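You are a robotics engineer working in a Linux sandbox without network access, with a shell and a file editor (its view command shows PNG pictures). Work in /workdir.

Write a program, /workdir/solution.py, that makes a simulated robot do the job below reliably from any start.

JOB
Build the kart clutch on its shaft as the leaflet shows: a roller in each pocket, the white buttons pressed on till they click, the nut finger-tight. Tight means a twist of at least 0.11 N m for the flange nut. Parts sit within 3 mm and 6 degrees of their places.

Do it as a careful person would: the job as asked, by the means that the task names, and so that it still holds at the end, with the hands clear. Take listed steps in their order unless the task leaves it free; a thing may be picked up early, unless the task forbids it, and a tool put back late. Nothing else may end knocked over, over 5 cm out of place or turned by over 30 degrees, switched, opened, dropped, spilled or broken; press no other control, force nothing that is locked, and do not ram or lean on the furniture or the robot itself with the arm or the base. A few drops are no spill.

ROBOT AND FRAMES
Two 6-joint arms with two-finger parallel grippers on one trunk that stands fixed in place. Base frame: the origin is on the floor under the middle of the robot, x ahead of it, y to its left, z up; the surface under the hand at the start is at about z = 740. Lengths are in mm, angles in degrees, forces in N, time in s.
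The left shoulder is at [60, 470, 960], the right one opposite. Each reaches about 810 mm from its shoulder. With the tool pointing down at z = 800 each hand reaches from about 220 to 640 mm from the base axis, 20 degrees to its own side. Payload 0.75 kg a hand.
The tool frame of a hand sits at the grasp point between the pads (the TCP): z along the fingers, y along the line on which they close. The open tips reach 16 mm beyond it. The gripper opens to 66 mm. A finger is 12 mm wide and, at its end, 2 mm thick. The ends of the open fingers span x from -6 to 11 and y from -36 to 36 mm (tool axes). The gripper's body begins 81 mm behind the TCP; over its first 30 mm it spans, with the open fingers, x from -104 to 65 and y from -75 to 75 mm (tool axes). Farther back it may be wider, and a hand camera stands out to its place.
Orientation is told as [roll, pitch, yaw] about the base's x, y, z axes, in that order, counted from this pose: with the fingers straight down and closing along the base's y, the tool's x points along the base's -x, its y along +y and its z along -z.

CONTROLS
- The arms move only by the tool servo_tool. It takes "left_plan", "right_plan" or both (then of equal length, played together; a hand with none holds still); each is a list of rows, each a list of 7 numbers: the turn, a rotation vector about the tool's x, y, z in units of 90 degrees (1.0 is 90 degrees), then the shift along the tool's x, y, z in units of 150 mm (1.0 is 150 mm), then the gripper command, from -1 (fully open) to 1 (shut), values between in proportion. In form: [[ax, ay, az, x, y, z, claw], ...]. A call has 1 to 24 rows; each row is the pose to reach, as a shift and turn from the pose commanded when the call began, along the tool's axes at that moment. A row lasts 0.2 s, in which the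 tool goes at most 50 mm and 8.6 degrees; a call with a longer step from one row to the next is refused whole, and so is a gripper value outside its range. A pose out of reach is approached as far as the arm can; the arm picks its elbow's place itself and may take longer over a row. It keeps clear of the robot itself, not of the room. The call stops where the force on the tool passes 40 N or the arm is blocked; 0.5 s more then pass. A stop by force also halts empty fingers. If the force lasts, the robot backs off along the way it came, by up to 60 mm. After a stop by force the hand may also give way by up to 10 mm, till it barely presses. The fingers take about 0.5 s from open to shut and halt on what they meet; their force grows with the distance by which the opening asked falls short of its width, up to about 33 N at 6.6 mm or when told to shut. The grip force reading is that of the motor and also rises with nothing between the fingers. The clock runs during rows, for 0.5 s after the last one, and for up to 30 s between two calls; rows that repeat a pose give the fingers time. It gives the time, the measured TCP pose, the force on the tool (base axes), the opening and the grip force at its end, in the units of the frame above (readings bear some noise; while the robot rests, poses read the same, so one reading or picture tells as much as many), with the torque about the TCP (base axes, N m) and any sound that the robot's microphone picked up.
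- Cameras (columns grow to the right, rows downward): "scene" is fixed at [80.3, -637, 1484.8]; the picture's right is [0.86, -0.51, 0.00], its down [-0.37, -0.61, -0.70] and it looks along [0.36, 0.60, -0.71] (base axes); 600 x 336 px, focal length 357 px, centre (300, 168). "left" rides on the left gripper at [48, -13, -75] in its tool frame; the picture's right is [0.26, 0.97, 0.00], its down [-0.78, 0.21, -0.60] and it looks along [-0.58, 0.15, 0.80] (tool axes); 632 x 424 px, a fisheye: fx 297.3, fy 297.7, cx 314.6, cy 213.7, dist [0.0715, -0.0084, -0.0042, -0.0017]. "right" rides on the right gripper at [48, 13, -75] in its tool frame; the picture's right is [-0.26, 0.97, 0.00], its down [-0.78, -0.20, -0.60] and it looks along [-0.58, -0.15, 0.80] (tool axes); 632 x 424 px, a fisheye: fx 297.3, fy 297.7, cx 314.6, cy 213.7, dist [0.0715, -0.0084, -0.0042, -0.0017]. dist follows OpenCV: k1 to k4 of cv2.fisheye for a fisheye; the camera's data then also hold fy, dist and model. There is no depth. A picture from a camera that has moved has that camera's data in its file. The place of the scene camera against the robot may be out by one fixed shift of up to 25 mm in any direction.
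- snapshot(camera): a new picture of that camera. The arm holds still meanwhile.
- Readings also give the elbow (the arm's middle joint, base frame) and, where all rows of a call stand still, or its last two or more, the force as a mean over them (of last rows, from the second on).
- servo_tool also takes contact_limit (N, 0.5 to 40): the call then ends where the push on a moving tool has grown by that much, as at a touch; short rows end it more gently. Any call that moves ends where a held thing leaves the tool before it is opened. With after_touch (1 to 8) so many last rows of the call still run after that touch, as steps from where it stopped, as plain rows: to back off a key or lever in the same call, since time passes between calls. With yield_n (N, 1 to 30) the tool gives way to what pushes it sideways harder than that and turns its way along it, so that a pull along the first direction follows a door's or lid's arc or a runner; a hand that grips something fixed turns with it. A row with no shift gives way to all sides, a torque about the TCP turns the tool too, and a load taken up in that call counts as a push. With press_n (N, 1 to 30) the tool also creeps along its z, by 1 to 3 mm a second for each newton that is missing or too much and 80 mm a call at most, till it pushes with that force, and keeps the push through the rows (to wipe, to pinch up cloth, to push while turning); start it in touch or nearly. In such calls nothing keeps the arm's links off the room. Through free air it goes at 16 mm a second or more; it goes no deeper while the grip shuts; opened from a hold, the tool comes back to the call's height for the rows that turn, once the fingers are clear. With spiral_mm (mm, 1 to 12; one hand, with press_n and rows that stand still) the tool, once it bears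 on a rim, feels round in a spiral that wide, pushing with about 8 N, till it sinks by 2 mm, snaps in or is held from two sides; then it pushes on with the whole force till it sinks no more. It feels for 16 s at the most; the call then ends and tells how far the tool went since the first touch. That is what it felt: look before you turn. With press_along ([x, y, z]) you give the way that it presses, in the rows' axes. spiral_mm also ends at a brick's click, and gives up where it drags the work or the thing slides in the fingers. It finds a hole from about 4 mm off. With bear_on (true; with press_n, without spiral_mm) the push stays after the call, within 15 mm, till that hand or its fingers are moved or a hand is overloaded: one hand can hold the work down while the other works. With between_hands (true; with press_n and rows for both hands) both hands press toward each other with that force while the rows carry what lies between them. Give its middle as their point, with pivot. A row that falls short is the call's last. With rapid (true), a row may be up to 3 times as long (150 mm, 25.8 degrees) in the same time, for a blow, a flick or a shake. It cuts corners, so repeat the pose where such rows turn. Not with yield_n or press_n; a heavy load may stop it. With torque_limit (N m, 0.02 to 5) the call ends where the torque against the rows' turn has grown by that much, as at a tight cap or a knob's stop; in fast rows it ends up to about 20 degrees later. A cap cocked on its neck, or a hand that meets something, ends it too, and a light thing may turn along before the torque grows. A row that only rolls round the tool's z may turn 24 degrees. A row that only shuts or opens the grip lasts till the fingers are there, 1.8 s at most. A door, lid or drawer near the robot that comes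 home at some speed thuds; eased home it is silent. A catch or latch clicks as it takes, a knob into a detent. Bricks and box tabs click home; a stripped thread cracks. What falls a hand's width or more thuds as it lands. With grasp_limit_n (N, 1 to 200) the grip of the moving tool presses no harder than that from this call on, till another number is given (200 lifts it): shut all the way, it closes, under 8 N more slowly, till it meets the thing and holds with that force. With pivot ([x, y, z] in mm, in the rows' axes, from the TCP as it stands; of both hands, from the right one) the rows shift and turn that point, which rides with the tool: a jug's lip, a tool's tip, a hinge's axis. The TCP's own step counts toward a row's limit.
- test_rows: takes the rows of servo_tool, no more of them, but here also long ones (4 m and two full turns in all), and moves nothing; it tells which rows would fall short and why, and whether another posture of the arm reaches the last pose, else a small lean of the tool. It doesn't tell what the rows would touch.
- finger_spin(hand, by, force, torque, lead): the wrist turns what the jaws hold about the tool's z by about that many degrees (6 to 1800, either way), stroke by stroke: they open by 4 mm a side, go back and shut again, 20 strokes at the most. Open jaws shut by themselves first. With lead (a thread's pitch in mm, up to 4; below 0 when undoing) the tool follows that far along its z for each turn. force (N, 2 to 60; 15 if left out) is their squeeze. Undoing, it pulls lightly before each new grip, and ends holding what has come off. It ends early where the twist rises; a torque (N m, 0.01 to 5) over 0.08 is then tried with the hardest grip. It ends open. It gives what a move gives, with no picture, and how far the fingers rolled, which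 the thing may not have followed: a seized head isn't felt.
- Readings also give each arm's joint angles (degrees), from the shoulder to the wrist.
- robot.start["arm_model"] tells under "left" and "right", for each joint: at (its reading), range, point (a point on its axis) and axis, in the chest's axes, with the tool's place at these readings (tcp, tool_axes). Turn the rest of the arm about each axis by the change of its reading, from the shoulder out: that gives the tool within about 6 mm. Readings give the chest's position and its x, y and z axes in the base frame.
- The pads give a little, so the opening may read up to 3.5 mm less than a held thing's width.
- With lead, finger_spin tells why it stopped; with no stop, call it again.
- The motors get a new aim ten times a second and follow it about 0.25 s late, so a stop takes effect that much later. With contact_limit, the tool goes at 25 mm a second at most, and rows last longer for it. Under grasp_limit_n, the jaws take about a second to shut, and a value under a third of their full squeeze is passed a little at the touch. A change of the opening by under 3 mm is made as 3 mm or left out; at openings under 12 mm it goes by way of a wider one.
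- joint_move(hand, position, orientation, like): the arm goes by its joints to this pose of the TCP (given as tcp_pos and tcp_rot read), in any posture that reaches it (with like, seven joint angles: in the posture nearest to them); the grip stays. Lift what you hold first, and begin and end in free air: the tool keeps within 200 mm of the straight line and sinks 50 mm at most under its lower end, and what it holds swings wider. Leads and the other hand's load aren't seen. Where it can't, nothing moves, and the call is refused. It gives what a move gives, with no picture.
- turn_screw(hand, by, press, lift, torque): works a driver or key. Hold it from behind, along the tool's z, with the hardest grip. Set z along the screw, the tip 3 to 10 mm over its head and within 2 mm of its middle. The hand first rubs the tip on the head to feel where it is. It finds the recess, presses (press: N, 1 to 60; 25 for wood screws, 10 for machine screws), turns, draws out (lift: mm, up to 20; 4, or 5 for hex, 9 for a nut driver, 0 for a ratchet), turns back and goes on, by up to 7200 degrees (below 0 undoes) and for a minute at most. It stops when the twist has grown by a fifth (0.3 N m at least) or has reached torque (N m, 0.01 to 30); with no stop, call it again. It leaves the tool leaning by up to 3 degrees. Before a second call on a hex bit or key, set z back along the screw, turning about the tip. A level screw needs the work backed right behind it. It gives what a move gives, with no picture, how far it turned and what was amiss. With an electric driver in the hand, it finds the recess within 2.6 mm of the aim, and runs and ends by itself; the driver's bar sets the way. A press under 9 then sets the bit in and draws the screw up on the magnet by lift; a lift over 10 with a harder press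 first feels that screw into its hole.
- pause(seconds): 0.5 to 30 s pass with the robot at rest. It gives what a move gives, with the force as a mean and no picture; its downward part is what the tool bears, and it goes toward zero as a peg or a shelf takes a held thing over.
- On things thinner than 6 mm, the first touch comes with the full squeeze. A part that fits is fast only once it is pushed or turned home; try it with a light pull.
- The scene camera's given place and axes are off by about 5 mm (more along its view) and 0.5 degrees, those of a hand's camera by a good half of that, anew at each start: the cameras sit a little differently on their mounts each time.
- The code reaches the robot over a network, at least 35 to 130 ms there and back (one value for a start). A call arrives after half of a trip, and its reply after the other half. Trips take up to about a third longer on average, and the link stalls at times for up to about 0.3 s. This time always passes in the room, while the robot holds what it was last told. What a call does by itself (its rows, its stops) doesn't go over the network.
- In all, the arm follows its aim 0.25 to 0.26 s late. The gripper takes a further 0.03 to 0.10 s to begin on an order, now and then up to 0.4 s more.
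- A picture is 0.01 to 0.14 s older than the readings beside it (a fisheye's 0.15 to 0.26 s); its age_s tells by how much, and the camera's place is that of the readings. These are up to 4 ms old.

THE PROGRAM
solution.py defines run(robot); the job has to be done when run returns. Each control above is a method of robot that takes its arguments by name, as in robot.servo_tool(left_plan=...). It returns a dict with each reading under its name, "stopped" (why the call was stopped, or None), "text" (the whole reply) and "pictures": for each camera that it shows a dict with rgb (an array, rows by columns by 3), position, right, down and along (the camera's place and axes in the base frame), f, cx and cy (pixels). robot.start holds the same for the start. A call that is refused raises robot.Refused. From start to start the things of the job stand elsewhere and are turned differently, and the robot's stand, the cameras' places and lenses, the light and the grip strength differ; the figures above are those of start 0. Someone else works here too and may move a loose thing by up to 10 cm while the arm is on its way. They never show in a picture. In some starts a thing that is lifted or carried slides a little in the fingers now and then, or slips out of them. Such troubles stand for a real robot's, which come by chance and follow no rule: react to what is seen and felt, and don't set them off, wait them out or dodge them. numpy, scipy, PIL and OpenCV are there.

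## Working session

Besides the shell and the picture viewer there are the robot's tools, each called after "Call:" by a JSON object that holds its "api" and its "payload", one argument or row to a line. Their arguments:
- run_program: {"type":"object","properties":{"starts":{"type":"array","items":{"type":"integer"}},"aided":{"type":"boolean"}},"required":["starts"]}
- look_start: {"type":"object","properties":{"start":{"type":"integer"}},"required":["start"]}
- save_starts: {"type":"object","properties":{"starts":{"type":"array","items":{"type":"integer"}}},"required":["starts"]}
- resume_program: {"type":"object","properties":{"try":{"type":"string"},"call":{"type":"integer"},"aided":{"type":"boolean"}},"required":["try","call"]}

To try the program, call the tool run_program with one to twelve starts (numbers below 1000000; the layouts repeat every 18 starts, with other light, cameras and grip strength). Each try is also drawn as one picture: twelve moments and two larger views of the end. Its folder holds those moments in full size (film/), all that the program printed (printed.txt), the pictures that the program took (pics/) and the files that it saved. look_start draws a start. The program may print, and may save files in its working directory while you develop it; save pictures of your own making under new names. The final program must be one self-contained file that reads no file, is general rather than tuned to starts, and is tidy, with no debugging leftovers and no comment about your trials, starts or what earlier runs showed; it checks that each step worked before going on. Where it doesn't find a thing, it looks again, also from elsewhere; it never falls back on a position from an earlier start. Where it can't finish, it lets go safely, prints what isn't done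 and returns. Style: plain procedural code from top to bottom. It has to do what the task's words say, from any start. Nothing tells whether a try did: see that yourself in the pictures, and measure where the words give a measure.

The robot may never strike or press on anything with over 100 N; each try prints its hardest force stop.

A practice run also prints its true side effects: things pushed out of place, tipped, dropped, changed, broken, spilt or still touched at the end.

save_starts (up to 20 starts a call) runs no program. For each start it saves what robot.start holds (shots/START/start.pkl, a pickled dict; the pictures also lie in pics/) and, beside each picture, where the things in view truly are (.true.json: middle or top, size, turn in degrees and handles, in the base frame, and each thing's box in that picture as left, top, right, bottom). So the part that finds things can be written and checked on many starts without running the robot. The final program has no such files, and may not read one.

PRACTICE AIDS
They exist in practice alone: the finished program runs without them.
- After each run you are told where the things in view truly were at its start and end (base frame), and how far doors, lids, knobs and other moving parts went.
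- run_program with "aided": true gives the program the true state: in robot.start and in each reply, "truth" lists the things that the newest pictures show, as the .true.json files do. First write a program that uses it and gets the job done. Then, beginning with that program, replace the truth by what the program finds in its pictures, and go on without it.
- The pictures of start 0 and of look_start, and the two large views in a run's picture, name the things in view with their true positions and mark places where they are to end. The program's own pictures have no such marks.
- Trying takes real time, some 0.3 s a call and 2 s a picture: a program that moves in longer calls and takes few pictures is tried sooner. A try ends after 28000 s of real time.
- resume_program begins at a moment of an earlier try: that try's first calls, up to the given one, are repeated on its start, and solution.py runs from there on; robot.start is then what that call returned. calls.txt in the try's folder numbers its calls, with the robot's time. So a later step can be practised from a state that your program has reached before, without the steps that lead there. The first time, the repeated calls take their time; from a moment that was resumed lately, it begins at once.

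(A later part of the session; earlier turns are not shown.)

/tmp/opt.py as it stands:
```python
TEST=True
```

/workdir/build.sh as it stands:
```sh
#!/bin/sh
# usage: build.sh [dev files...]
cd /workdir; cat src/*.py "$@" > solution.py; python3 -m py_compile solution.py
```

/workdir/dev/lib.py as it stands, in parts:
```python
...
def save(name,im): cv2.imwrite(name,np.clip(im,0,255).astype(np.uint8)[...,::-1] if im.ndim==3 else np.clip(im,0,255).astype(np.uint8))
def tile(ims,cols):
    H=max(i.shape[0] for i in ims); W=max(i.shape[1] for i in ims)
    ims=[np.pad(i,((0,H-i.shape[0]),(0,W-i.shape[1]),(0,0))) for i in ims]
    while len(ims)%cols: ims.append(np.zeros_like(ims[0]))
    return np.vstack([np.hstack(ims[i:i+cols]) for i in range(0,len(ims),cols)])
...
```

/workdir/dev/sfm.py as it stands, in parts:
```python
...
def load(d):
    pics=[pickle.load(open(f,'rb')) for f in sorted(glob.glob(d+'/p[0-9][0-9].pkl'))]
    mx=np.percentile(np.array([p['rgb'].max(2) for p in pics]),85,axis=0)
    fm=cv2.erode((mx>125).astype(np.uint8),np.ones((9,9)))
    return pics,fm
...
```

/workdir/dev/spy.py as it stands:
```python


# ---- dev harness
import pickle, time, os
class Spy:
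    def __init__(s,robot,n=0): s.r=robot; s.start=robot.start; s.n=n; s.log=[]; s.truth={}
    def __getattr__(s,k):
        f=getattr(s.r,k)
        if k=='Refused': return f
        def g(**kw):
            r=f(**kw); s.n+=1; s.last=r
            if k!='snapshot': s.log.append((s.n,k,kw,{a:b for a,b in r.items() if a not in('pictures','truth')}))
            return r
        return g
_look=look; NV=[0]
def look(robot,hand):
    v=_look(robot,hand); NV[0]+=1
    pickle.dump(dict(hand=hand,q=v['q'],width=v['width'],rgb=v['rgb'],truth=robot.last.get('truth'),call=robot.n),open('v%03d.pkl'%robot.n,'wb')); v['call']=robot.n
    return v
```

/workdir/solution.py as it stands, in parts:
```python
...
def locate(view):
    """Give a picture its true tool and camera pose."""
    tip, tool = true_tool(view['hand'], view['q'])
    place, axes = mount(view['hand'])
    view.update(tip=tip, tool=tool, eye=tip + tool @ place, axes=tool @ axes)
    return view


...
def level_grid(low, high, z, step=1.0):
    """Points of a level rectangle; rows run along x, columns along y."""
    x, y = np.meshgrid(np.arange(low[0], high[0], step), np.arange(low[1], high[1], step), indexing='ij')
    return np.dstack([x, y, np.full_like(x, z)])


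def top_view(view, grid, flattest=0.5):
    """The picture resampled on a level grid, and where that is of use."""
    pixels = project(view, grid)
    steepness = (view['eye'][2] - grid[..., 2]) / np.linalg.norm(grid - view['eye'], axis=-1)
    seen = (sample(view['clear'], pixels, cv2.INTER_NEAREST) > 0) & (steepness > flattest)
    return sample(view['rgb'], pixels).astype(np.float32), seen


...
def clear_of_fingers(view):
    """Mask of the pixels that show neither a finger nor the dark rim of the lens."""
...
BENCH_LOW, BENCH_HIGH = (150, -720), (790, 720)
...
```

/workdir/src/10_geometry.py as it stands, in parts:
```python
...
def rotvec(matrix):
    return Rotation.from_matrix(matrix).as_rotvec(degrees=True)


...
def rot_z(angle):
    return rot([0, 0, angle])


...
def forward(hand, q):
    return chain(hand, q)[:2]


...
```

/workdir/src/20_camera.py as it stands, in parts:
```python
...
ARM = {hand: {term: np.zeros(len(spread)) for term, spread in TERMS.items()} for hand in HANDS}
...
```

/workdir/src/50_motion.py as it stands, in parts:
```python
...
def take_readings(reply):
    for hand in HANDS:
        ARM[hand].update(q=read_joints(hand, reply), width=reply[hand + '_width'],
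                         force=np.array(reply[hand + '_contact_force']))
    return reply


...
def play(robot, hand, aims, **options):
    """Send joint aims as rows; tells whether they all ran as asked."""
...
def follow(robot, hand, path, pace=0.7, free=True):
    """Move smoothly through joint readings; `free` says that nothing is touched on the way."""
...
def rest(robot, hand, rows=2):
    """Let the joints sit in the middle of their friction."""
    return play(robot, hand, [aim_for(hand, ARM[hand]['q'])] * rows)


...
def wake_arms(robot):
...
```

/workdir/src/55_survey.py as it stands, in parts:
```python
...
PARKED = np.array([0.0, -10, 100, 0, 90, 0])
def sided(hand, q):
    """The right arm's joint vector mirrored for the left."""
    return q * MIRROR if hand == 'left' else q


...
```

```bash
cd /workdir && for f in 3 4 5; do echo "--e$f"; cat dev/e$f.py; done; for r in 006 007 008; do echo $r; head -c 1800 runs/${r}_start0/printed.txt; done
```

```text
--e3
LOG=[]
def run(robot):
    note(robot.start)
    h='right'
    def show(tag,r):
        LOG.append((tag,{k:v for k,v in r.items() if k not in('pictures','truth','text')}))
        print(tag, r['t'], r[h+'_tcp_pos'], r[h+'_tcp_rot'], r[h+'_contact_force'], r[h+'_ft_torque'], r[h+'_joint angles'])
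    go(robot,'left',[300,350,1000],rpy2R([0,0,0]))
    R=rpy2R([0,0,45])
    show('go',go(robot,h,[420,-110,900],R))
    for k in range(4): show('pause',note(robot.pause(seconds=1)))
    show('pause',note(robot.pause(seconds=5)))
    def step(d,rv=(0,0,0),n=1):
        return note(robot.servo_tool(right_plan=[list(np.array(rv)/90)+list(np.array(d)/150)+[-1]]*n))
    for ax in range(3):
        for s,n in ((1,6),(-1,12),(1,6)):
            for k in range(n):
                d=np.zeros(3); d[ax]=2*s
                show(f'ax{ax} {s}',step(d))
    pickle.dump(LOG,open('log.pkl','wb'))
--e4
LOG=[]; CMD={}
def send(robot,h,qs,grip=-1,tag='',**kw):
    p0,Ra=CMD[h]; rows=[]
    for q in qs:
        p,R=fk(h,q); rows.append(list(Rot.from_matrix(Ra.T@R).as_rotvec(degrees=True)/90)+list(Ra.T@(p-p0)/150)+[grip])
    r=note(robot.servo_tool(**{h+'_plan':rows},**kw)); CMD[h]=(p,R)
    LOG.append((tag,h,np.array(qs),{k:v for k,v in r.items() if k not in('pictures','truth')}))
    return r
def jm(robot,h,q):
    p,R=fk(h,q); r=note(robot.joint_move(hand=h,position=list(p),orientation=list(R2rpy(R)))); CMD[h]=(p,R)
    LOG.append(('jm',h,np.array([q]),{k:v for k,v in r.items() if k not in('pictures','truth')}))
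    return r
def run(robot):
    note(robot.start); rng=np.random.default_rng(0)
    for h,o in (('right','left'),('left','right')):
        sg=1 if h=='right' else -1
        jm(robot,o,ik(o,[250,sg*400,1000],rpy2R([0,0,0])))
        q=ik(h,[420,-sg*110,900],rpy2R([0,0,sg*45]))
        r=jm(robot,h,q); print(np.round(fine_joints(h,r)-q,2))
        for k in range(30):
            send(robot,h,[q+rng.uniform(-1,1,6)*[1,1.2,2,1.5,1.5,2]]*2,tag='rand')
        B=np.array([.3,-.5,1.1,-.5,-.4,.8])
        for k in range(16):
            qq=q+rng.uniform(-1,1,6)*1.5
            rep=1+k%2
            amps=np.linspace(1.6,0.6,11) if rep==2 else np.linspace(2.2,0.5,22)
            qs=[qq+B*a*(-1)**i for i,a in enumerate(amps) for _ in range(rep)]+[qq]
            r=send(robot,h,qs,tag='dith%d'%rep)
            print(rep,np.round(fine_joints(h,r)-qq,2), np.round(r[h+'_tcp_pos']-fk(h,qq)[0],1))
    pickle.dump(LOG,open('log.pkl','wb'))
--e5
def run(robot):
    note(robot.start); rng=np.random.default_rng(1)
    h,o='right','left'
    jm(robot,o,ik(o,[250,400,1000],rpy2R([0,0,0])))
    k=0
    while k<26:
        p=np.array([rng.uniform(280,540),rng.uniform(-450,50),rng.uniform(890,960)])
        az=np.degrees(np.arctan2(p[1]+470,p[0]-60))
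        R=Rz(az)@Ry(rng.uniform(-25,30))@Rx(rng.uniform(-20,20))@Rz(rng.uniform(-120,120))@R0
        q=ik(h,p,R)
        if q is None or q[1]>65 or q[4]>120: continue
        try: r=jm(robot,h,q)
        except robot.Refused as e: print(e); continue
        r=settle(robot); pic=snap(robot,h,'p%02d'%k); pic['q']=fine_joints(h,r); pic['h']=h; pickle.dump(pic,open('p%02d.pkl'%k,'wb')); k+=1
    q=ik(h,[400,-200,900],rpy2R([0,10,30])); jm(robot,h,q)
    for j in range(6):
        for s in (1,-1):
            d=np.zeros(6); d[j]=4*s
            send(robot,h,[q+d*a for a in (.3,.6,1,1,1,.8,.6,.4,.2,.1,0,0)]); r=settle(robot)
            pic=snap(robot,h,'p%02d'%k); pic['q']=fine_joints(h,r); pic['h']=h; pickle.dump(pic,open('p%02d.pkl'%k,'wb')); k+=1
006
t_force: [-3.4, -3.9, 0.2]
right_ft_torque: [-0.04, 0.01, -0.08]
right_width: 66.0
right_grip_force: 0.2
right_joint angles: [44.8, 34.7, 0.0, 71.1, -0.1, 75.9, 0.5]
right_elbow: [215.8, -315.1, 1172.7]
chest position: [0.1, 0.2, 960.2]
chest axes: [[1.0, 0.0, 0.0], [0.0, 1.0, 0.0], [0.0, 0.0, 1.0]]
[-0.17  0.43  1.05 -0.13  0.26  0.49]
Traceback (most recent call last):
  File "solution.py", line 120, in run
    r=send(robot,h,qs,tag='dith%d'%rep)
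  File "solution.py", line 98, in send
    r=note(robot.servo_tool(**{h+'_plan':rows},**kw)); CMD[h]=(p,R)
           ~~~~~~~~~~~~~~~~^^^^^^^^^^^^^^^^^^^^^^^^^
Refused: row 2 steps farther than a row can; nothing moved
007
[-0.2   0.55  0.85 -0.19  0.41  0.62]
Traceback (most recent call last):
  File "solution.py", line 120, in run
    r=send(robot,h,qs,tag='dith%d'%rep)
  File "solution.py", line 98, in send
    r=note(robot.servo_tool(**{h+'_plan':rows},**kw)); CMD[h]=(p,R)
           ~~~~~~~~~~~~~~~~^^^^^^^^^^^^^^^^^^^^^^^^^
Refused: row 2 steps farther than a row can; nothing moved
008
[-0.2   0.55  0.85 -0.19  0.41  0.62]
1 [-0.09  1.51  0.32 -0.1   0.34 -0.06] [ -2.1  -3.9 -15.1]
2 [ 0.06  1.11  0.49 -0.12  0.49  0.03] [ -4.2  -3.9 -12.2]
1 [-0.14  1.37  0.51 -0.03  0.18 -0.29] [ -2.5  -4.3 -14.6]
2 [-0.13  1.31  0.33 -0.05  0.43 -0.17] [ -2.2  -4.3 -13.2]
1 [-0.01  1.29  0.67  0.03 -0.04 -0.12] [ -3.6  -3.6 -14.5]
2 [ 0.04  1.63  0.94 -0.07 -0.09  0.22] [ -4.3  -4.  -19.5]
1 [ 0.04  1.3   0.09 -0.12  0.19 -0.04] [ -1.9  -2.1 -11.8]
2 [ 0.01  1.09  0.42  0.12  0.15 -0.15] [ -3.   -2.2 -11.7]
1 [-0.1   1.03  0.7  -0.1  -0.36 -0.14] [ -1.6  -3.3 -12.6]
2 [ 0.01  1.32  0.46  0.17  0.54 -0.06] [ -4.6  -3.5 -14.1]
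1 [-0.09  1.09  0.46 -0.04  0.03 -0.18] [ -2.4  -3.6 -11.6]
2 [ 0.03  1.35  0.54 -0.02  0.04 -0.06] [ -3.4  -3.1 -14.8]
1 [-0.08  1.67  0.3   0.04  0.35 -0.04] [ -3.  -4. -16.]
2 [ 0.07  1.23  0.64 -0.26  0.06 -0.04] [ -3.4  -3.9 -13.7]
1 [ 0.01  1.62  0.48  0.06  0.23 -0.11] [ -3.8  -3.4 -16.7]
2 [ 0.    1.24  0.29 -0.01  0.17  0.05] [ -2.5  -2.5 -12.4]
[ 0.2   0.53  1.06 -0.01  0.19 -0.4 ]
1 [0.09 1.24 0.35 0.06 0.2  0.03] [ -2.    3.3 -12.7]
2 [0.03 1.01 0.69 0.08 0.2  0.25] [ -3.4   4.3 -12.3]
1 [ 0.03  1.07  0.41  0.08  0.02 -0.1 ] [ -2.1   2.8 -11.5]
2 [ 0.06  1.37  0.57 -0.09  0.1   0.36] [ -3.4   3.9 -14.8]
1 [-0.01  1.44  0.14  0.14  0.36 -0.01] [ -2.4   3.  -13.3]
2 [-0.02  1.41  0.65 -0.09  0.25  0.09] [ -4.4   3.7 -15.6]
1 [-0.01  1.06  0.54  0.24  0.3  -0.08] [ -3.1   4.1 -11.9]
2 [-0.02  1.19 -0.07  0.05  0.76 -0.12] [ -2.8   2.7 -10.1]
1 [-0.06  1.47  0.1   0.17  0.46  0.09] [ -2.6   2.7 -13.5]
2 [-0.14  1.3   0.47 -0.19  0.07  0.16] [ -4.4   1.7 -13.8]
1 [-0.08  0.96  0.45  0.03  0.11  0.03] [ -3.3   2.3 -10.7]
2 [-0.09  1.26  0.71 -0.19  0.01 -0.12] [ -4.3   2.3 -14.8]
1 [-0.06  1.26  0.58  0.16  0.19  0.01] [ -3.7   3.7 -13.6]
```

```bash
cd /workdir && cat > dev/x2.py <<'E'
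def run(robot):
    robot=Spy(robot); wake_arms(robot); h='right'
    follow(robot,'left',[sided('left',PARKED)])
    q=np.array([45,40,55,10,70,20.]); follow(robot,h,[q]); rest(robot,h)
    D=[]
    def rec(tag): D.append((tag,ARM[h]['aim'].copy(),ARM[h]['q'].copy(),robot.last[h+'_contact_force'],robot.last[h+'_ft_torque']))
    for i in range(8): play(robot,h,[ARM[h]['aim']]*3); rec('still')
    for i in range(4): take_readings(robot.pause(seconds=1)); rec('pause')
    for k,st in ((4,0.07),(3,0.1),(1,0.12)):
        for s in [1]*16+[-1]*16:
            a=ARM[h]['aim'].copy(); a[k]+=s*st; play(robot,h,[a]*3); rec('j%d'%k)
    for i in range(8): play(robot,h,[ARM[h]['aim']]*3); rec('still')
    pickle.dump(D,open('D.pkl','wb'))
E
./build.sh dev/spy.py dev/x2.py
```

```text
(no output)
```

Call:
{"api": "run_program", "payload": {
  "starts": [0]
}}

```text
start 0: the program ran to its end; ended at 148 s after 121 calls; force stops 0; side effects: none; picture: runs/012_start0/film.png
truly, at the start (base frame, mm): shaft spacer middle [565.0, 206.0, 745.0], turned 155.0 degrees; fixed sheave middle [253.0, -58.0, 769.0], turned -47.0 degrees; idler bushing middle [452.0, 67.0, 747.0], turned -117.0 degrees; sliding sheave middle [469.0, 318.0, 756.0], turned -55.0 degrees; roller weight middle [433.0, -200.0, 757.0], turned -7.0 degrees; roller weight middle [427.0, -241.0, 757.0], turned -7.0 degrees; roller weight middle [422.0, -283.0, 757.0], turned -7.0 degrees; roller weight middle [482.0, -206.0, 757.0], turned -7.0 degrees; roller weight middle [477.0, -248.0, 757.0], turned -7.0 degrees; roller weight middle [472.0, -289.0, 757.0], turned -7.0 degrees; ramp plate middle [237.0, -206.0, 748.0], turned 169.0 degrees; thick washer middle [446.0, -411.0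, 742.0], turned 103.0 degrees; slide button middle [593.0, -258.0, 746.0], turned 70.0 degrees; slide button middle [585.0, -22.0, 746.0], turned 57.0 degrees; slide button middle [316.0, -399.0, 746.0], turned -26.0 degrees; flange nut middle [590.0, -80.0, 747.0], turned -24.0 degrees
truly, at the end (base frame, mm): shaft spacer middle [565.0, 206.0, 745.0], turned 155.0 degrees; fixed sheave middle [253.0, -58.0, 769.0], turned -47.0 degrees; idler bushing middle [452.0, 67.0, 747.0], turned -117.0 degrees; sliding sheave middle [469.0, 318.0, 756.0], turned -55.0 degrees; roller weight middle [433.0, -200.0, 757.0], turned -7.0 degrees; roller weight middle [427.0, -241.0, 757.0], turned -7.0 degrees; roller weight middle [422.0, -283.0, 757.0], turned -7.0 degrees; roller weight middle [482.0, -206.0, 757.0], turned -7.0 degrees; roller weight middle [477.0, -248.0, 757.0], turned -7.0 degrees; roller weight middle [472.0, -289.0, 757.0], turned -7.0 degrees; ramp plate middle [237.0, -206.0, 748.0], turned 169.0 degrees; thick washer middle [446.0, -411.0, 742.0], turned 103.0 degrees; slide button middle [593.0, -258.0, 746.0], turned 70.0 degrees; slide button middle [585.0, -22.0, 746.0], turned 57.0 degrees; slide button middle [316.0, -399.0, 746.0], turned -26.0 degrees; flange nut middle [590.0, -80.0, 747.0], turned -24.0 degrees
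```

```bash
cd /workdir; python3 - <<'E'
import pickle,numpy as np
np.set_printoptions(precision=2,suppress=True,linewidth=170,floatmode='fixed',sign=' ')
D=pickle.load(open('runs/012_start0/D.pkl','rb')); a0,q0=D[0][1:3]
for t,a,q,f,m in D[:78]: print(t,'%.2f'%(a-a0).sum(),q-q0,f)
E
```

```text
still 0.00 [ 0.00  0.00  0.00  0.00  0.00  0.00] [5.1, 4.0, 1.3]
still 0.00 [ 0.01 -0.00  0.02 -0.02  0.01  0.01] [3.5, 3.7, -0.4]
still 0.00 [ 0.01 -0.04  0.11 -0.02 -0.07  0.00] [4.3, 1.7, 0.6]
still 0.00 [ 0.01 -0.04  0.11 -0.02 -0.07  0.00] [2.9, 2.4, 0.5]
still 0.00 [ 0.01 -0.04  0.13 -0.02 -0.06  0.00] [2.9, 3.2, 0.8]
still 0.00 [ 0.01 -0.04  0.14 -0.02 -0.06  0.00] [2.6, 2.5, -0.1]
still 0.00 [ 0.03 -0.07  0.20 -0.07 -0.08  0.01] [2.6, 2.4, 0.1]
still 0.00 [ 0.03 -0.07  0.19 -0.09 -0.06  0.03] [1.6, 2.2, -0.3]
pause 0.00 [ 0.06 -0.06  0.19 -0.08 -0.06  0.03] [2.3, 2.3, 0.2]
pause 0.00 [ 0.05 -0.06  0.20 -0.08 -0.06  0.03] [1.8, 1.6, 0.2]
pause 0.00 [ 0.06 -0.07  0.21 -0.08 -0.05  0.03] [2.0, 2.4, -0.8]
pause 0.00 [ 0.06 -0.11  0.28 -0.08 -0.09  0.03] [3.0, 2.4, 0.1]
j4 0.07 [ 0.04 -0.12  0.28 -0.23  0.39  0.06] [-3.6, -2.9, -1.1]
j4 0.14 [ 0.04 -0.10  0.12 -0.23  0.45  0.07] [-3.9, -4.3, -1.8]
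j4 0.21 [ 0.04 -0.11  0.10 -0.24  0.42  0.07] [-0.9, -2.0, -0.1]
j4 0.28 [ 0.04 -0.12 -0.51 -0.03  1.30  0.01] [-5.9, -5.5, -1.1]
j4 0.35 [ 0.03 -0.12 -0.54 -0.03  1.29  0.01] [-5.1, -4.0, -1.4]
j4 0.42 [ 0.02 -0.08 -0.62 -0.00  1.33  0.00] [-4.7, -4.4, 0.2]
j4 0.49 [ 0.02 -0.07 -0.64  0.00  1.32  0.00] [-3.5, -3.3, -0.4]
j4 0.56 [ 0.02 -0.05 -0.70 -0.02  1.32 -0.00] [-2.5, -3.5, 0.6]
j4 0.63 [ 0.01 -0.04 -0.70  0.00  1.32 -0.01] [-1.2, 0.7, 0.1]
j4 0.70 [-0.01 -0.03 -0.70  0.01  1.34 -0.01] [-1.3, -1.3, -0.5]
j4 0.77 [-0.01 -0.03 -0.70  0.01  1.34 -0.01] [-0.4, 0.0, -0.5]
j4 0.84 [-0.01 -0.05 -0.79  0.02  2.14 -0.02] [-6.0, -5.0, -1.8]
j4 0.91 [-0.02 -0.02 -0.86  0.03  2.15  0.02] [-5.0, -5.7, -1.5]
j4 0.98 [-0.02 -0.02 -0.88  0.03  2.15  0.02] [-4.2, -4.2, 1.1]
j4 1.05 [-0.01  0.02 -0.91  0.02  1.84 -0.01] [2.4, 2.0, 1.1]
j4 1.12 [-0.01  0.02 -0.88  0.02  1.85 -0.01] [-0.2, -0.8, 1.3]
j4 1.05 [-0.03  0.02 -0.86  0.07  1.86 -0.03] [0.4, 0.4, 0.6]
j4 0.98 [-0.02  0.05 -0.88  0.09  1.93 -0.02] [-3.0, -2.8, -0.5]
j4 0.91 [-0.03  0.05 -0.90  0.09  2.12  0.00] [-4.5, -3.5, -1.5]
j4 0.84 [-0.03  0.06 -0.92  0.09  2.11  0.00] [-4.5, -4.1, -0.3]
j4 0.77 [-0.04  0.08 -0.88  0.10  1.42  0.01] [2.7, 2.1, 1.5]
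j4 0.70 [-0.04  0.06 -0.81  0.10  1.39  0.01] [1.2, 1.7, 1.0]
j4 0.63 [-0.04  0.07 -0.81  0.10  1.39  0.01] [-2.3, -1.5, 0.5]
j4 0.56 [-0.04  0.07 -0.82  0.08  1.39  0.01] [-1.3, -1.7, -0.2]
j4 0.49 [-0.08  0.18 -0.99  0.08  1.64 -0.02] [-5.7, -5.9, -0.9]
j4 0.42 [-0.07  0.28 -1.29  0.07  1.81 -0.01] [-5.8, -5.0, -0.6]
j4 0.35 [-0.06  0.30 -1.32  0.07  1.78 -0.01] [-3.6, -3.5, 0.4]
j4 0.28 [-0.08  0.33 -1.24  0.07  1.11 -0.03] [3.3, 3.1, 1.3]
j4 0.21 [-0.08  0.34 -1.22  0.06  1.11 -0.04] [2.6, 2.3, 1.2]
j4 0.14 [-0.08  0.35 -1.20  0.06  1.12 -0.04] [0.9, 1.2, 0.5]
j4 0.07 [-0.09  0.34 -1.18  0.07  1.15 -0.03] [-3.0, -1.7, -0.3]
j4 0.00 [-0.09  0.38 -1.40  0.06  1.43 -0.01] [-5.5, -5.3, -0.8]
j3 0.10 [-0.09  0.42 -1.49  0.06  1.46 -0.01] [-3.4, -2.8, -0.3]
j3 0.20 [-0.10  0.43 -1.49  0.06  1.46 -0.01] [-2.3, -2.8, 0.1]
j3 0.30 [-0.09  0.43 -1.50  0.05  1.43 -0.01] [-2.9, -2.5, -0.2]
j3 0.40 [-0.06  0.47 -1.50  0.37  0.91 -0.01] [3.7, 2.6, 1.3]
j3 0.50 [-0.07  0.47 -1.48  0.38  0.94 -0.00] [2.2, 2.8, 1.8]
j3 0.60 [-0.06  0.47 -1.40  0.38  0.83 -0.00] [3.5, 2.7, 0.6]
j3 0.70 [-0.06  0.45 -1.32  0.49  0.82 -0.01] [3.0, 3.8, 0.8]
j3 0.80 [-0.05  0.46 -1.31  0.50  0.82 -0.01] [2.8, 3.5, 1.1]
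j3 0.90 [-0.07  0.46 -1.28  0.49  0.84 -0.02] [3.2, 2.7, 1.2]
j3 1.00 [-0.06  0.43 -1.22  0.49  0.81 -0.02] [3.1, 2.8, 1.0]
j3 1.10 [-0.05  0.44 -1.21  0.51  0.83 -0.01] [3.4, 3.1, 1.7]
j3 1.20 [-0.03  0.43 -1.19  1.19  1.14 -0.04] [0.5, 0.6, 0.4]
j3 1.30 [-0.03  0.44 -1.21  1.17  1.31 -0.03] [-2.2, -0.9, -0.5]
j3 1.40 [-0.03  0.43 -1.21  1.17  1.32 -0.03] [-2.4, -2.2, -0.7]
j3 1.50 [-0.03  0.44 -1.22  1.21  1.43 -0.01] [-3.8, -3.8, -1.8]
j3 1.60 [-0.03  0.43 -1.24  1.21  1.42 -0.01] [-3.6, -3.5, -2.0]
j3 1.50 [-0.06  0.46 -1.42  1.18  1.51 -0.01] [-5.6, -5.0, -1.6]
j3 1.40 [-0.06  0.46 -1.44  1.18  1.51 -0.01] [-5.0, -4.8, -1.0]
j3 1.30 [-0.06  0.48 -1.49  1.17  1.52 -0.02] [-2.3, -3.0, 0.4]
j3 1.20 [-0.05  0.49 -1.27  1.18  0.83 -0.00] [3.0, 3.1, 1.4]
j3 1.10 [-0.06  0.48 -1.21  1.18  0.80 -0.04] [-0.2, 1.1, 0.4]
j3 1.00 [-0.06  0.48 -1.20  1.08  0.81 -0.03] [1.9, 2.9, 1.0]
j3 0.90 [-0.08  0.47 -1.13  1.09  0.81 -0.04] [3.6, 3.7, 0.9]
j3 0.80 [-0.08  0.47 -1.11  1.06  0.82 -0.03] [0.3, 2.6, 0.4]
j3 0.70 [-0.09  0.47 -1.10  1.08  0.83 -0.04] [1.2, 1.0, 0.4]
j3 0.60 [-0.09  0.46 -1.08  0.41  0.85 -0.01] [0.9, 1.8, 0.7]
j3 0.50 [-0.08  0.47 -1.08  0.41  0.85 -0.01] [1.7, 1.0, 1.0]
j3 0.40 [-0.07  0.47 -1.07  0.40  0.85 -0.00] [1.2, 1.6, 0.3]
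j3 0.30 [-0.08  0.44 -1.01  0.41  0.83 -0.01] [0.9, -0.3, 0.2]
j3 0.20 [-0.08  0.44 -1.01  0.41  0.83 -0.01] [-0.2, -0.9, -0.9]
j3 0.10 [-0.09  0.46 -1.00  0.31  0.83 -0.04] [0.9, 0.9, 0.9]
j3 0.00 [-0.09  0.46 -1.00  0.31  0.84 -0.04] [0.1, 0.6, 1.4]
j1 0.12 [-0.10  0.47 -0.99  0.32  0.93 -0.04] [-1.4, -0.5, 0.6]
j1 0.24 [-0.11  0.47 -1.00  0.22  0.94 -0.02] [-1.7, -2.0, 0.3]
```

```bash
cd /workdir && cat > /tmp/t.py <<'E'
exec(open('/workdir/dev/lib.py').read())
np.set_printoptions(precision=2,suppress=True,linewidth=170,floatmode='fixed',sign=' ')
D=pickle.load(open('runs/012_start0/D.pkl','rb')); a0,q0=D[0][1:3]; h='right'
B=rot_z(45).T
def rel(q,q0):
    p,R=forward(h,q); p0,R0=forward(h,q0); return np.r_[B@(p-p0),B@rotvec(R@R0.T)]
print(a0-q0)
for i,(t,a,q,f,m) in enumerate(D):
    if i>=11 and (i<45 or i>75): print(t,rel(a,a0)[[0,2,4]],rel(q,q0)[[0,2,4]],(a-q)[[1,2,4]],(B@f)[[0,2]], (B@m)[1].round(2))
E
python3 /tmp/t.py
```

```text
[-0.02 -0.87 -1.30 -0.01  0.66  0.07]
pause [ 0.00  0.00  0.00] [-0.74 -0.54  0.08] [-0.76 -1.57  0.75] [ 3.82  0.10] 0.01
j4 [-0.23 -0.07  0.07] [-2.38 -1.01  0.56] [-0.75 -1.58  0.34] [-4.60 -1.10] -0.07
j4 [-0.47 -0.14  0.14] [-1.95 -0.23  0.47] [-0.77 -1.42  0.35] [-5.80 -1.80] -0.04
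j4 [-0.70 -0.20  0.21] [-1.81 -0.02  0.42] [-0.76 -1.40  0.45] [-2.05 -0.10] 0.05
j4 [-0.93 -0.27  0.28] [-2.40  3.17  0.66] [-0.75 -0.78 -0.37] [-8.06 -1.10] -0.06
j4 [-1.17 -0.34  0.34] [-2.25  3.36  0.62] [-0.75 -0.75 -0.28] [-6.43 -1.40] -0.05
j4 [-1.40 -0.41  0.41] [-2.07  3.43  0.61] [-0.79 -0.67 -0.25] [-6.43  0.20] -0.03
j4 [-1.63 -0.47  0.48] [-1.98  3.44  0.59] [-0.80 -0.66 -0.17] [-4.81 -0.40] 0.01
j4 [-1.87 -0.54  0.55] [-1.77  3.57  0.55] [-0.82 -0.60 -0.10] [-4.24  0.60] -0.01
j4 [-2.10 -0.61  0.62] [-1.77  3.57  0.56] [-0.82 -0.60 -0.03] [-0.35  0.10] 0.03
j4 [-2.34 -0.67  0.69] [-1.82  3.36  0.59] [-0.84 -0.60  0.02] [-1.84 -0.50] 0.04
j4 [-2.57 -0.74  0.76] [-1.82  3.36  0.59] [-0.84 -0.60  0.09] [-0.28 -0.50] 0.07
j4 [-2.81 -0.80  0.83] [-4.16  3.56  1.26] [-0.81 -0.50 -0.64] [-7.78 -1.80] -0.06
j4 [-3.04 -0.87  0.90] [-3.95  3.67  1.24] [-0.84 -0.43 -0.59] [-7.57 -1.50] -0.0
j4 [-3.27 -0.93  0.96] [-3.85  3.77  1.21] [-0.85 -0.42 -0.51] [-5.94  1.10] 0.05
j4 [-3.51 -1.00  1.03] [-2.71  3.84  0.91] [-0.88 -0.38 -0.13] [ 3.11  1.10] 0.06
j4 [-3.74 -1.06  1.10] [-2.91  3.56  0.97] [-0.89 -0.42 -0.08] [-0.71  1.30] -0.06
j4 [-3.51 -1.00  1.03] [-2.95  3.47  0.98] [-0.89 -0.43 -0.15] [ 0.57  0.60] -0.01
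j4 [-3.27 -0.93  0.96] [-3.15  3.28  1.07] [-0.91 -0.42 -0.29] [-4.10 -0.50] -0.06
j4 [-3.04 -0.87  0.90] [-3.72  3.17  1.24] [-0.92 -0.40 -0.55] [-5.66 -1.50] -0.08
j4 [-2.81 -0.80  0.83] [-3.62  3.26  1.22] [-0.92 -0.38 -0.61] [-6.08 -0.30] 0.04
j4 [-2.57 -0.74  0.76] [-1.43  3.40  0.60] [-0.94 -0.42  0.01] [ 3.39  1.50] 0.05
j4 [-2.34 -0.67  0.69] [-1.60  3.19  0.62] [-0.93 -0.49 -0.03] [ 2.05  1.00] 0.06
j4 [-2.10 -0.61  0.62] [-1.60  3.10  0.63] [-0.93 -0.49 -0.10] [-2.69  0.50] -0.03
j4 [-1.87 -0.54  0.55] [-1.56  3.08  0.63] [-0.94 -0.48 -0.17] [-2.12 -0.20] 0.0
j4 [-1.63 -0.47  0.48] [-1.77  2.86  0.80] [-1.04 -0.31 -0.49] [-8.20 -0.90] -0.04
j4 [-1.40 -0.41  0.41] [-1.27  3.40  0.78] [-1.15 -0.01 -0.73] [-7.64 -0.60] -0.02
j4 [-1.17 -0.34  0.34] [-1.08  3.50  0.73] [-1.16  0.02 -0.77] [-5.02  0.40] 0.03
j4 [-0.93 -0.27  0.28] [ 0.88  3.24  0.18] [-1.20 -0.06 -0.17] [ 4.53  1.30] 0.08
j4 [-0.70 -0.20  0.21] [ 0.83  3.06  0.20] [-1.21 -0.07 -0.24] [ 3.46  1.20] 0.07
j4 [-0.47 -0.14  0.14] [ 0.73  2.87  0.23] [-1.21 -0.09 -0.32] [ 1.48  0.50] -0.04
j4 [-0.23 -0.07  0.07] [ 0.53  2.77  0.29] [-1.21 -0.12 -0.42] [-3.32 -0.30] -0.02
j4 [ 0.00  0.00  0.00] [ 0.39  3.46  0.38] [-1.24  0.10 -0.77] [-7.64 -0.80] -0.02
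j3 [ 0.00  0.06  0.00] [ 0.60  3.53  0.37] [-1.29  0.19 -0.81] [-4.38 -0.30] -0.02
j1 [-0.02 -1.24  0.12] [ 0.50  0.58  0.40] [-1.22 -0.31 -0.28] [-1.34  0.60] 0.04
j1 [-0.05 -2.47  0.24] [ 0.53  0.56  0.39] [-1.10 -0.30 -0.28] [-2.62  0.30] -0.07
j1 [-0.07 -3.71  0.36] [ 1.44  0.86  0.11] [-0.96 -0.32  0.01] [-2.83 -0.20] -0.05
j1 [-0.10 -4.95  0.48] [ 1.21  0.11  0.22] [-0.90 -0.31 -0.05] [-1.70  0.60] -0.02
j1 [-0.14 -6.18  0.60] [ 1.11 -0.53  0.31] [-0.85 -0.31 -0.08] [-3.32 -0.70] 0.01
j1 [-0.17 -7.42  0.72] [ 1.68 -1.26  0.19] [-0.79 -0.35  0.15] [ 1.41  1.30] 0.03
j1 [-0.21 -8.66  0.84] [ 2.04 -1.86  0.07] [-0.67 -0.49  0.42] [ 0.85  1.40] 0.08
j1 [-0.25 -9.89  0.96] [ 0.08 -4.02  0.75] [-0.69 -0.54 -0.09] [-0.78  1.90] 0.03
j1 [ -0.29 -11.13   1.08] [ 0.01 -4.22  0.76] [-0.56 -0.59 -0.05] [-2.90  1.30] -0.01
j1 [ -0.34 -12.37   1.20] [ 0.16 -6.45  0.74] [-0.52 -0.88  0.34] [ 2.76  1.50] 0.07
j1 [ -0.38 -13.60   1.32] [ 0.24 -7.41  0.72] [-0.42 -1.02  0.54] [ 2.76  1.60] 0.06
j1 [ -0.43 -14.84   1.44] [ -2.54 -10.53   1.79] [-0.61 -0.90 -0.37] [-7.57 -1.20] -0.01
j1 [ -0.49 -16.08   1.56] [ -1.54 -10.65   1.53] [-0.52 -0.90 -0.07] [ 0.21  0.70] 0.06
j1 [ -0.54 -17.31   1.68] [ -1.21 -11.13   1.48] [-0.46 -0.90  0.04] [-3.46  1.30] 0.04
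j1 [ -0.60 -18.55   1.80] [ -0.01 -11.03   1.14] [-0.35 -0.92  0.41] [ 1.13  1.10] 0.06
j1 [ -0.66 -19.78   1.92] [  0.16 -11.66   1.11] [-0.27 -0.97  0.54] [ 1.27  1.80] 0.06
j1 [ -0.60 -18.55   1.80] [ -1.41 -13.84   1.70] [-0.55 -0.99  0.13] [-7.28 -0.20] -0.04
j1 [ -0.54 -17.31   1.68] [ -1.31 -13.74   1.67] [-0.68 -0.98  0.14] [-7.28 -0.70] -0.07
j1 [ -0.49 -16.08   1.56] [ -1.27 -12.76   1.75] [-0.84 -0.69 -0.17] [-7.64 -1.40] -0.05
j1 [ -0.43 -14.84   1.44] [ -1.11 -11.14   1.79] [-1.01 -0.30 -0.57] [-7.99 -1.90] -0.06
j1 [ -0.38 -13.60   1.32] [  0.48 -11.64   1.29] [-1.11 -0.50  0.13] [ 3.46  0.80] 0.04
j1 [ -0.34 -12.37   1.20] [ -0.04 -11.82   1.45] [-1.24 -0.48 -0.04] [-0.85 -0.10] -0.07
j1 [ -0.29 -11.13   1.08] [ -0.19 -11.85   1.48] [-1.36 -0.49 -0.07] [-0.14 -1.00] -0.04
j1 [-0.25 -9.89  0.96] [  0.58 -11.64   1.27] [-1.48 -0.48  0.14] [ 5.30  0.40] 0.08
j1 [-0.21 -8.66  0.84] [ -0.43 -11.83   1.55] [-1.59 -0.49 -0.15] [-0.57 -0.70] -0.05
j1 [-0.17 -7.42  0.72] [ -1.05 -11.84   1.73] [-1.71 -0.47 -0.35] [ 0.64 -1.50] 0.03
j1 [-0.14 -6.18  0.60] [ -0.08 -11.45   1.43] [-1.81 -0.48 -0.06] [ 1.48 -0.80] -0.04
j1 [-0.10 -4.95  0.48] [ -1.44 -11.56   1.81] [-1.91 -0.48 -0.47] [-1.70 -1.80] -0.04
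j1 [-0.07 -3.71  0.36] [ -1.66 -11.20   1.86] [-2.00 -0.44 -0.58] [-1.48 -1.00] -0.0
j1 [-0.05 -2.47  0.24] [ -0.68 -10.70   1.59] [-2.12 -0.40 -0.34] [ 5.23  0.00] 0.06
j1 [-0.02 -1.24  0.12] [ 0.34 -8.25  1.05] [-1.97 -0.50  0.02] [ 9.55 -0.50] 0.04
j1 [ 0.00  0.00  0.00] [ 0.11 -8.12  1.04] [-2.02 -0.59  0.05] [ 5.66 -0.90] -0.04
still [ 0.00  0.00  0.00] [ 0.12 -7.85  1.02] [-2.00 -0.58  0.04] [ 5.02 -0.50] -0.08
still [ 0.00  0.00  0.00] [ 0.17 -7.76  1.01] [-2.00 -0.57  0.04] [ 5.09 -1.50] -0.01
still [ 0.00  0.00  0.00] [ 0.13 -7.52  0.99] [-1.96 -0.59  0.05] [ 6.29 -0.70] -0.04
still [ 0.00  0.00  0.00] [ 0.09 -7.25  0.98] [-1.94 -0.59  0.03] [ 4.67 -0.60] -0.06
still [ 0.00  0.00  0.00] [-0.02 -6.96  0.98] [-1.90 -0.60  0.01] [ 4.88 -1.40] -0.04
still [ 0.00  0.00  0.00] [-0.02 -6.76  0.95] [-1.87 -0.61  0.01] [ 4.31 -0.70] -0.05
still [ 0.00  0.00  0.00] [-0.05 -6.52  0.93] [-1.84 -0.63  0.02] [ 5.09 -1.10] -0.06
still [ 0.00  0.00  0.00] [-0.00 -6.25  0.90] [-1.82 -0.61  0.01] [ 3.39 -0.20] -0.04
```

```bash
cd /workdir && cat >> dev/lib.py <<'E'
def load_run(d,lo=0,hi=9999):
    ARM.update(pickle.load(open(d+'/arm.pkl','rb'))); out=[]
    for f in sorted(glob.glob(d+'/v*.pkl')):
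        if lo<=int(f.split('/v')[-1][:-4])<=hi: out.append(load_view(f))
    return sorted(out,key=lambda v:v['call'])
def load_view(f):
    v=locate(pickle.load(open(f,'rb'))); v['clear']=clear_of_fingers(v); return v
E
cat > /tmp/t.py <<'E'
exec(open('/workdir/dev/lib.py').read())
ims=[cv2.resize(pickle.load(open('shots/%d/start.pkl'%s,'rb'))['pictures']['right']['rgb'][:230,130:530],None,fx=0.6,fy=0.6,interpolation=cv2.INTER_AREA) for s in range(18)]
A=tile(ims,6)
M=[]
for s in (0,1):
    V=load_run('runs/011_start%d'%s); g=level_grid(BENCH_LOW,BENCH_HIGH,747,2.0)
    T=[top_view(v,g) for v in V]; S=np.array([np.where(s[...,None],t,np.nan) for t,s in T])
    M.append(np.nan_to_num(np.nanmedian(S,0))[::-1,::-1]); n=np.sum([s for t,s in T],0)[::-1,::-1]; M.append(np.dstack([n*25]*3))
save('/tmp/a.png',tile([A,tile([M[0],M[2],M[1],M[3]],2)],1)[:414+640])
save('/tmp/a.png',np.vstack([A,tile([M[0],M[2],M[1],M[3]],2)]))
E
python3 /tmp/t.py 2>/dev/null
```

```text
(no output)
```

View /tmp/a.png

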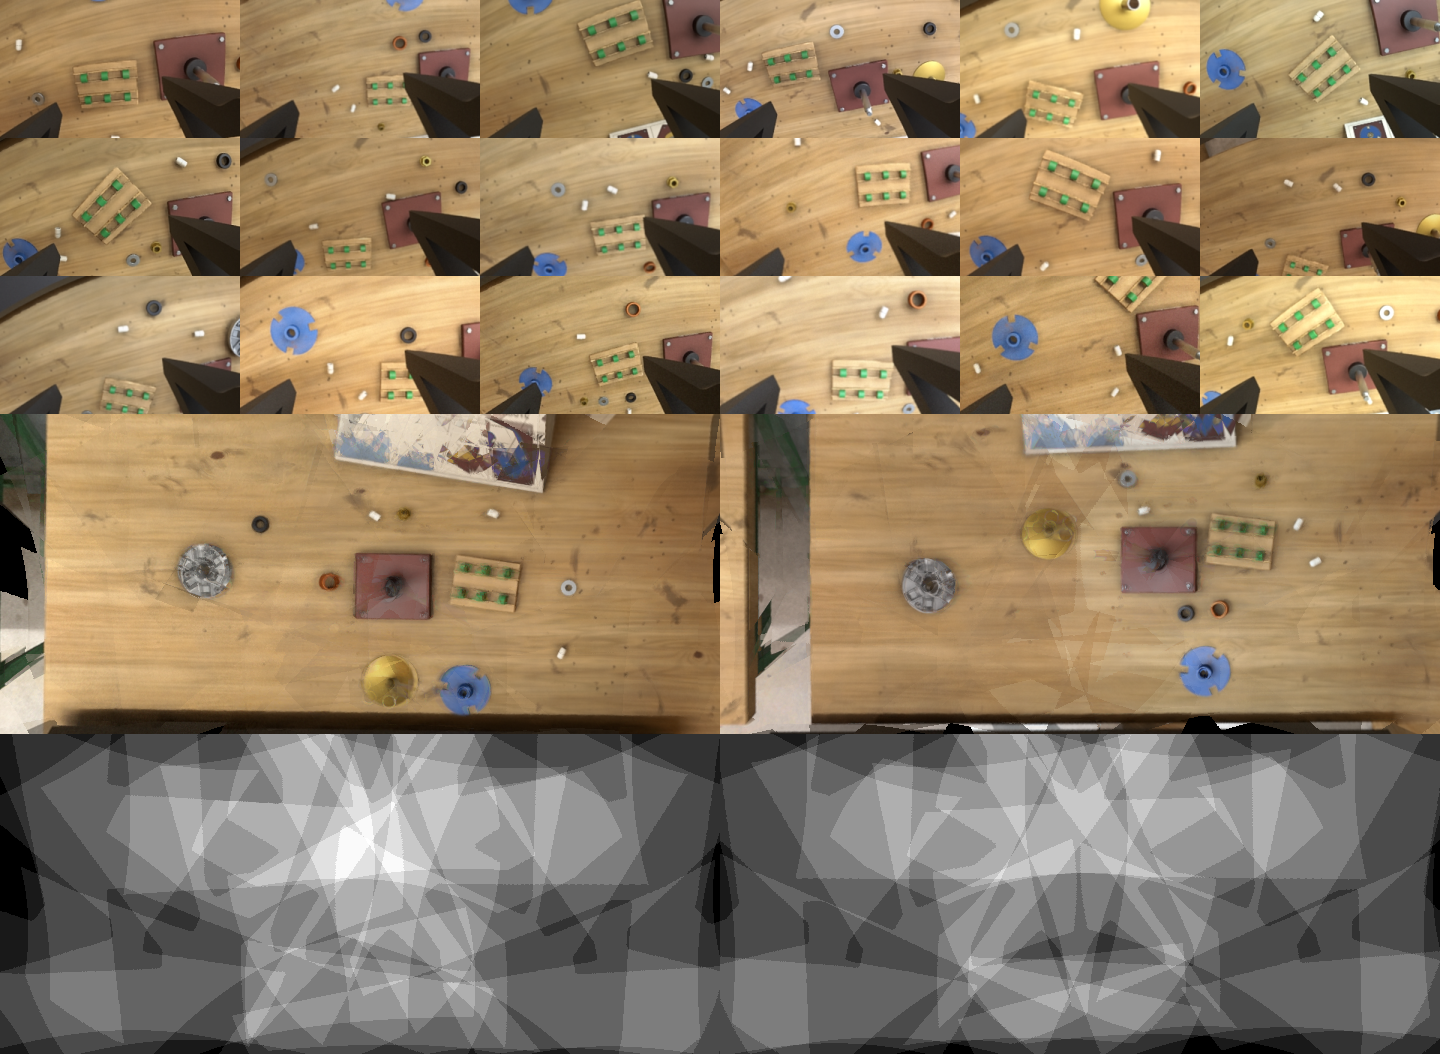

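```bash
cd /workdir && echo "TEST=False" > /tmp/opt.py; sed -i "/os.getcwd/d" dev/x1.py; ./build.sh dev/spy.py dev/x1.py /tmp/opt.py
```

```text
(no output)
```

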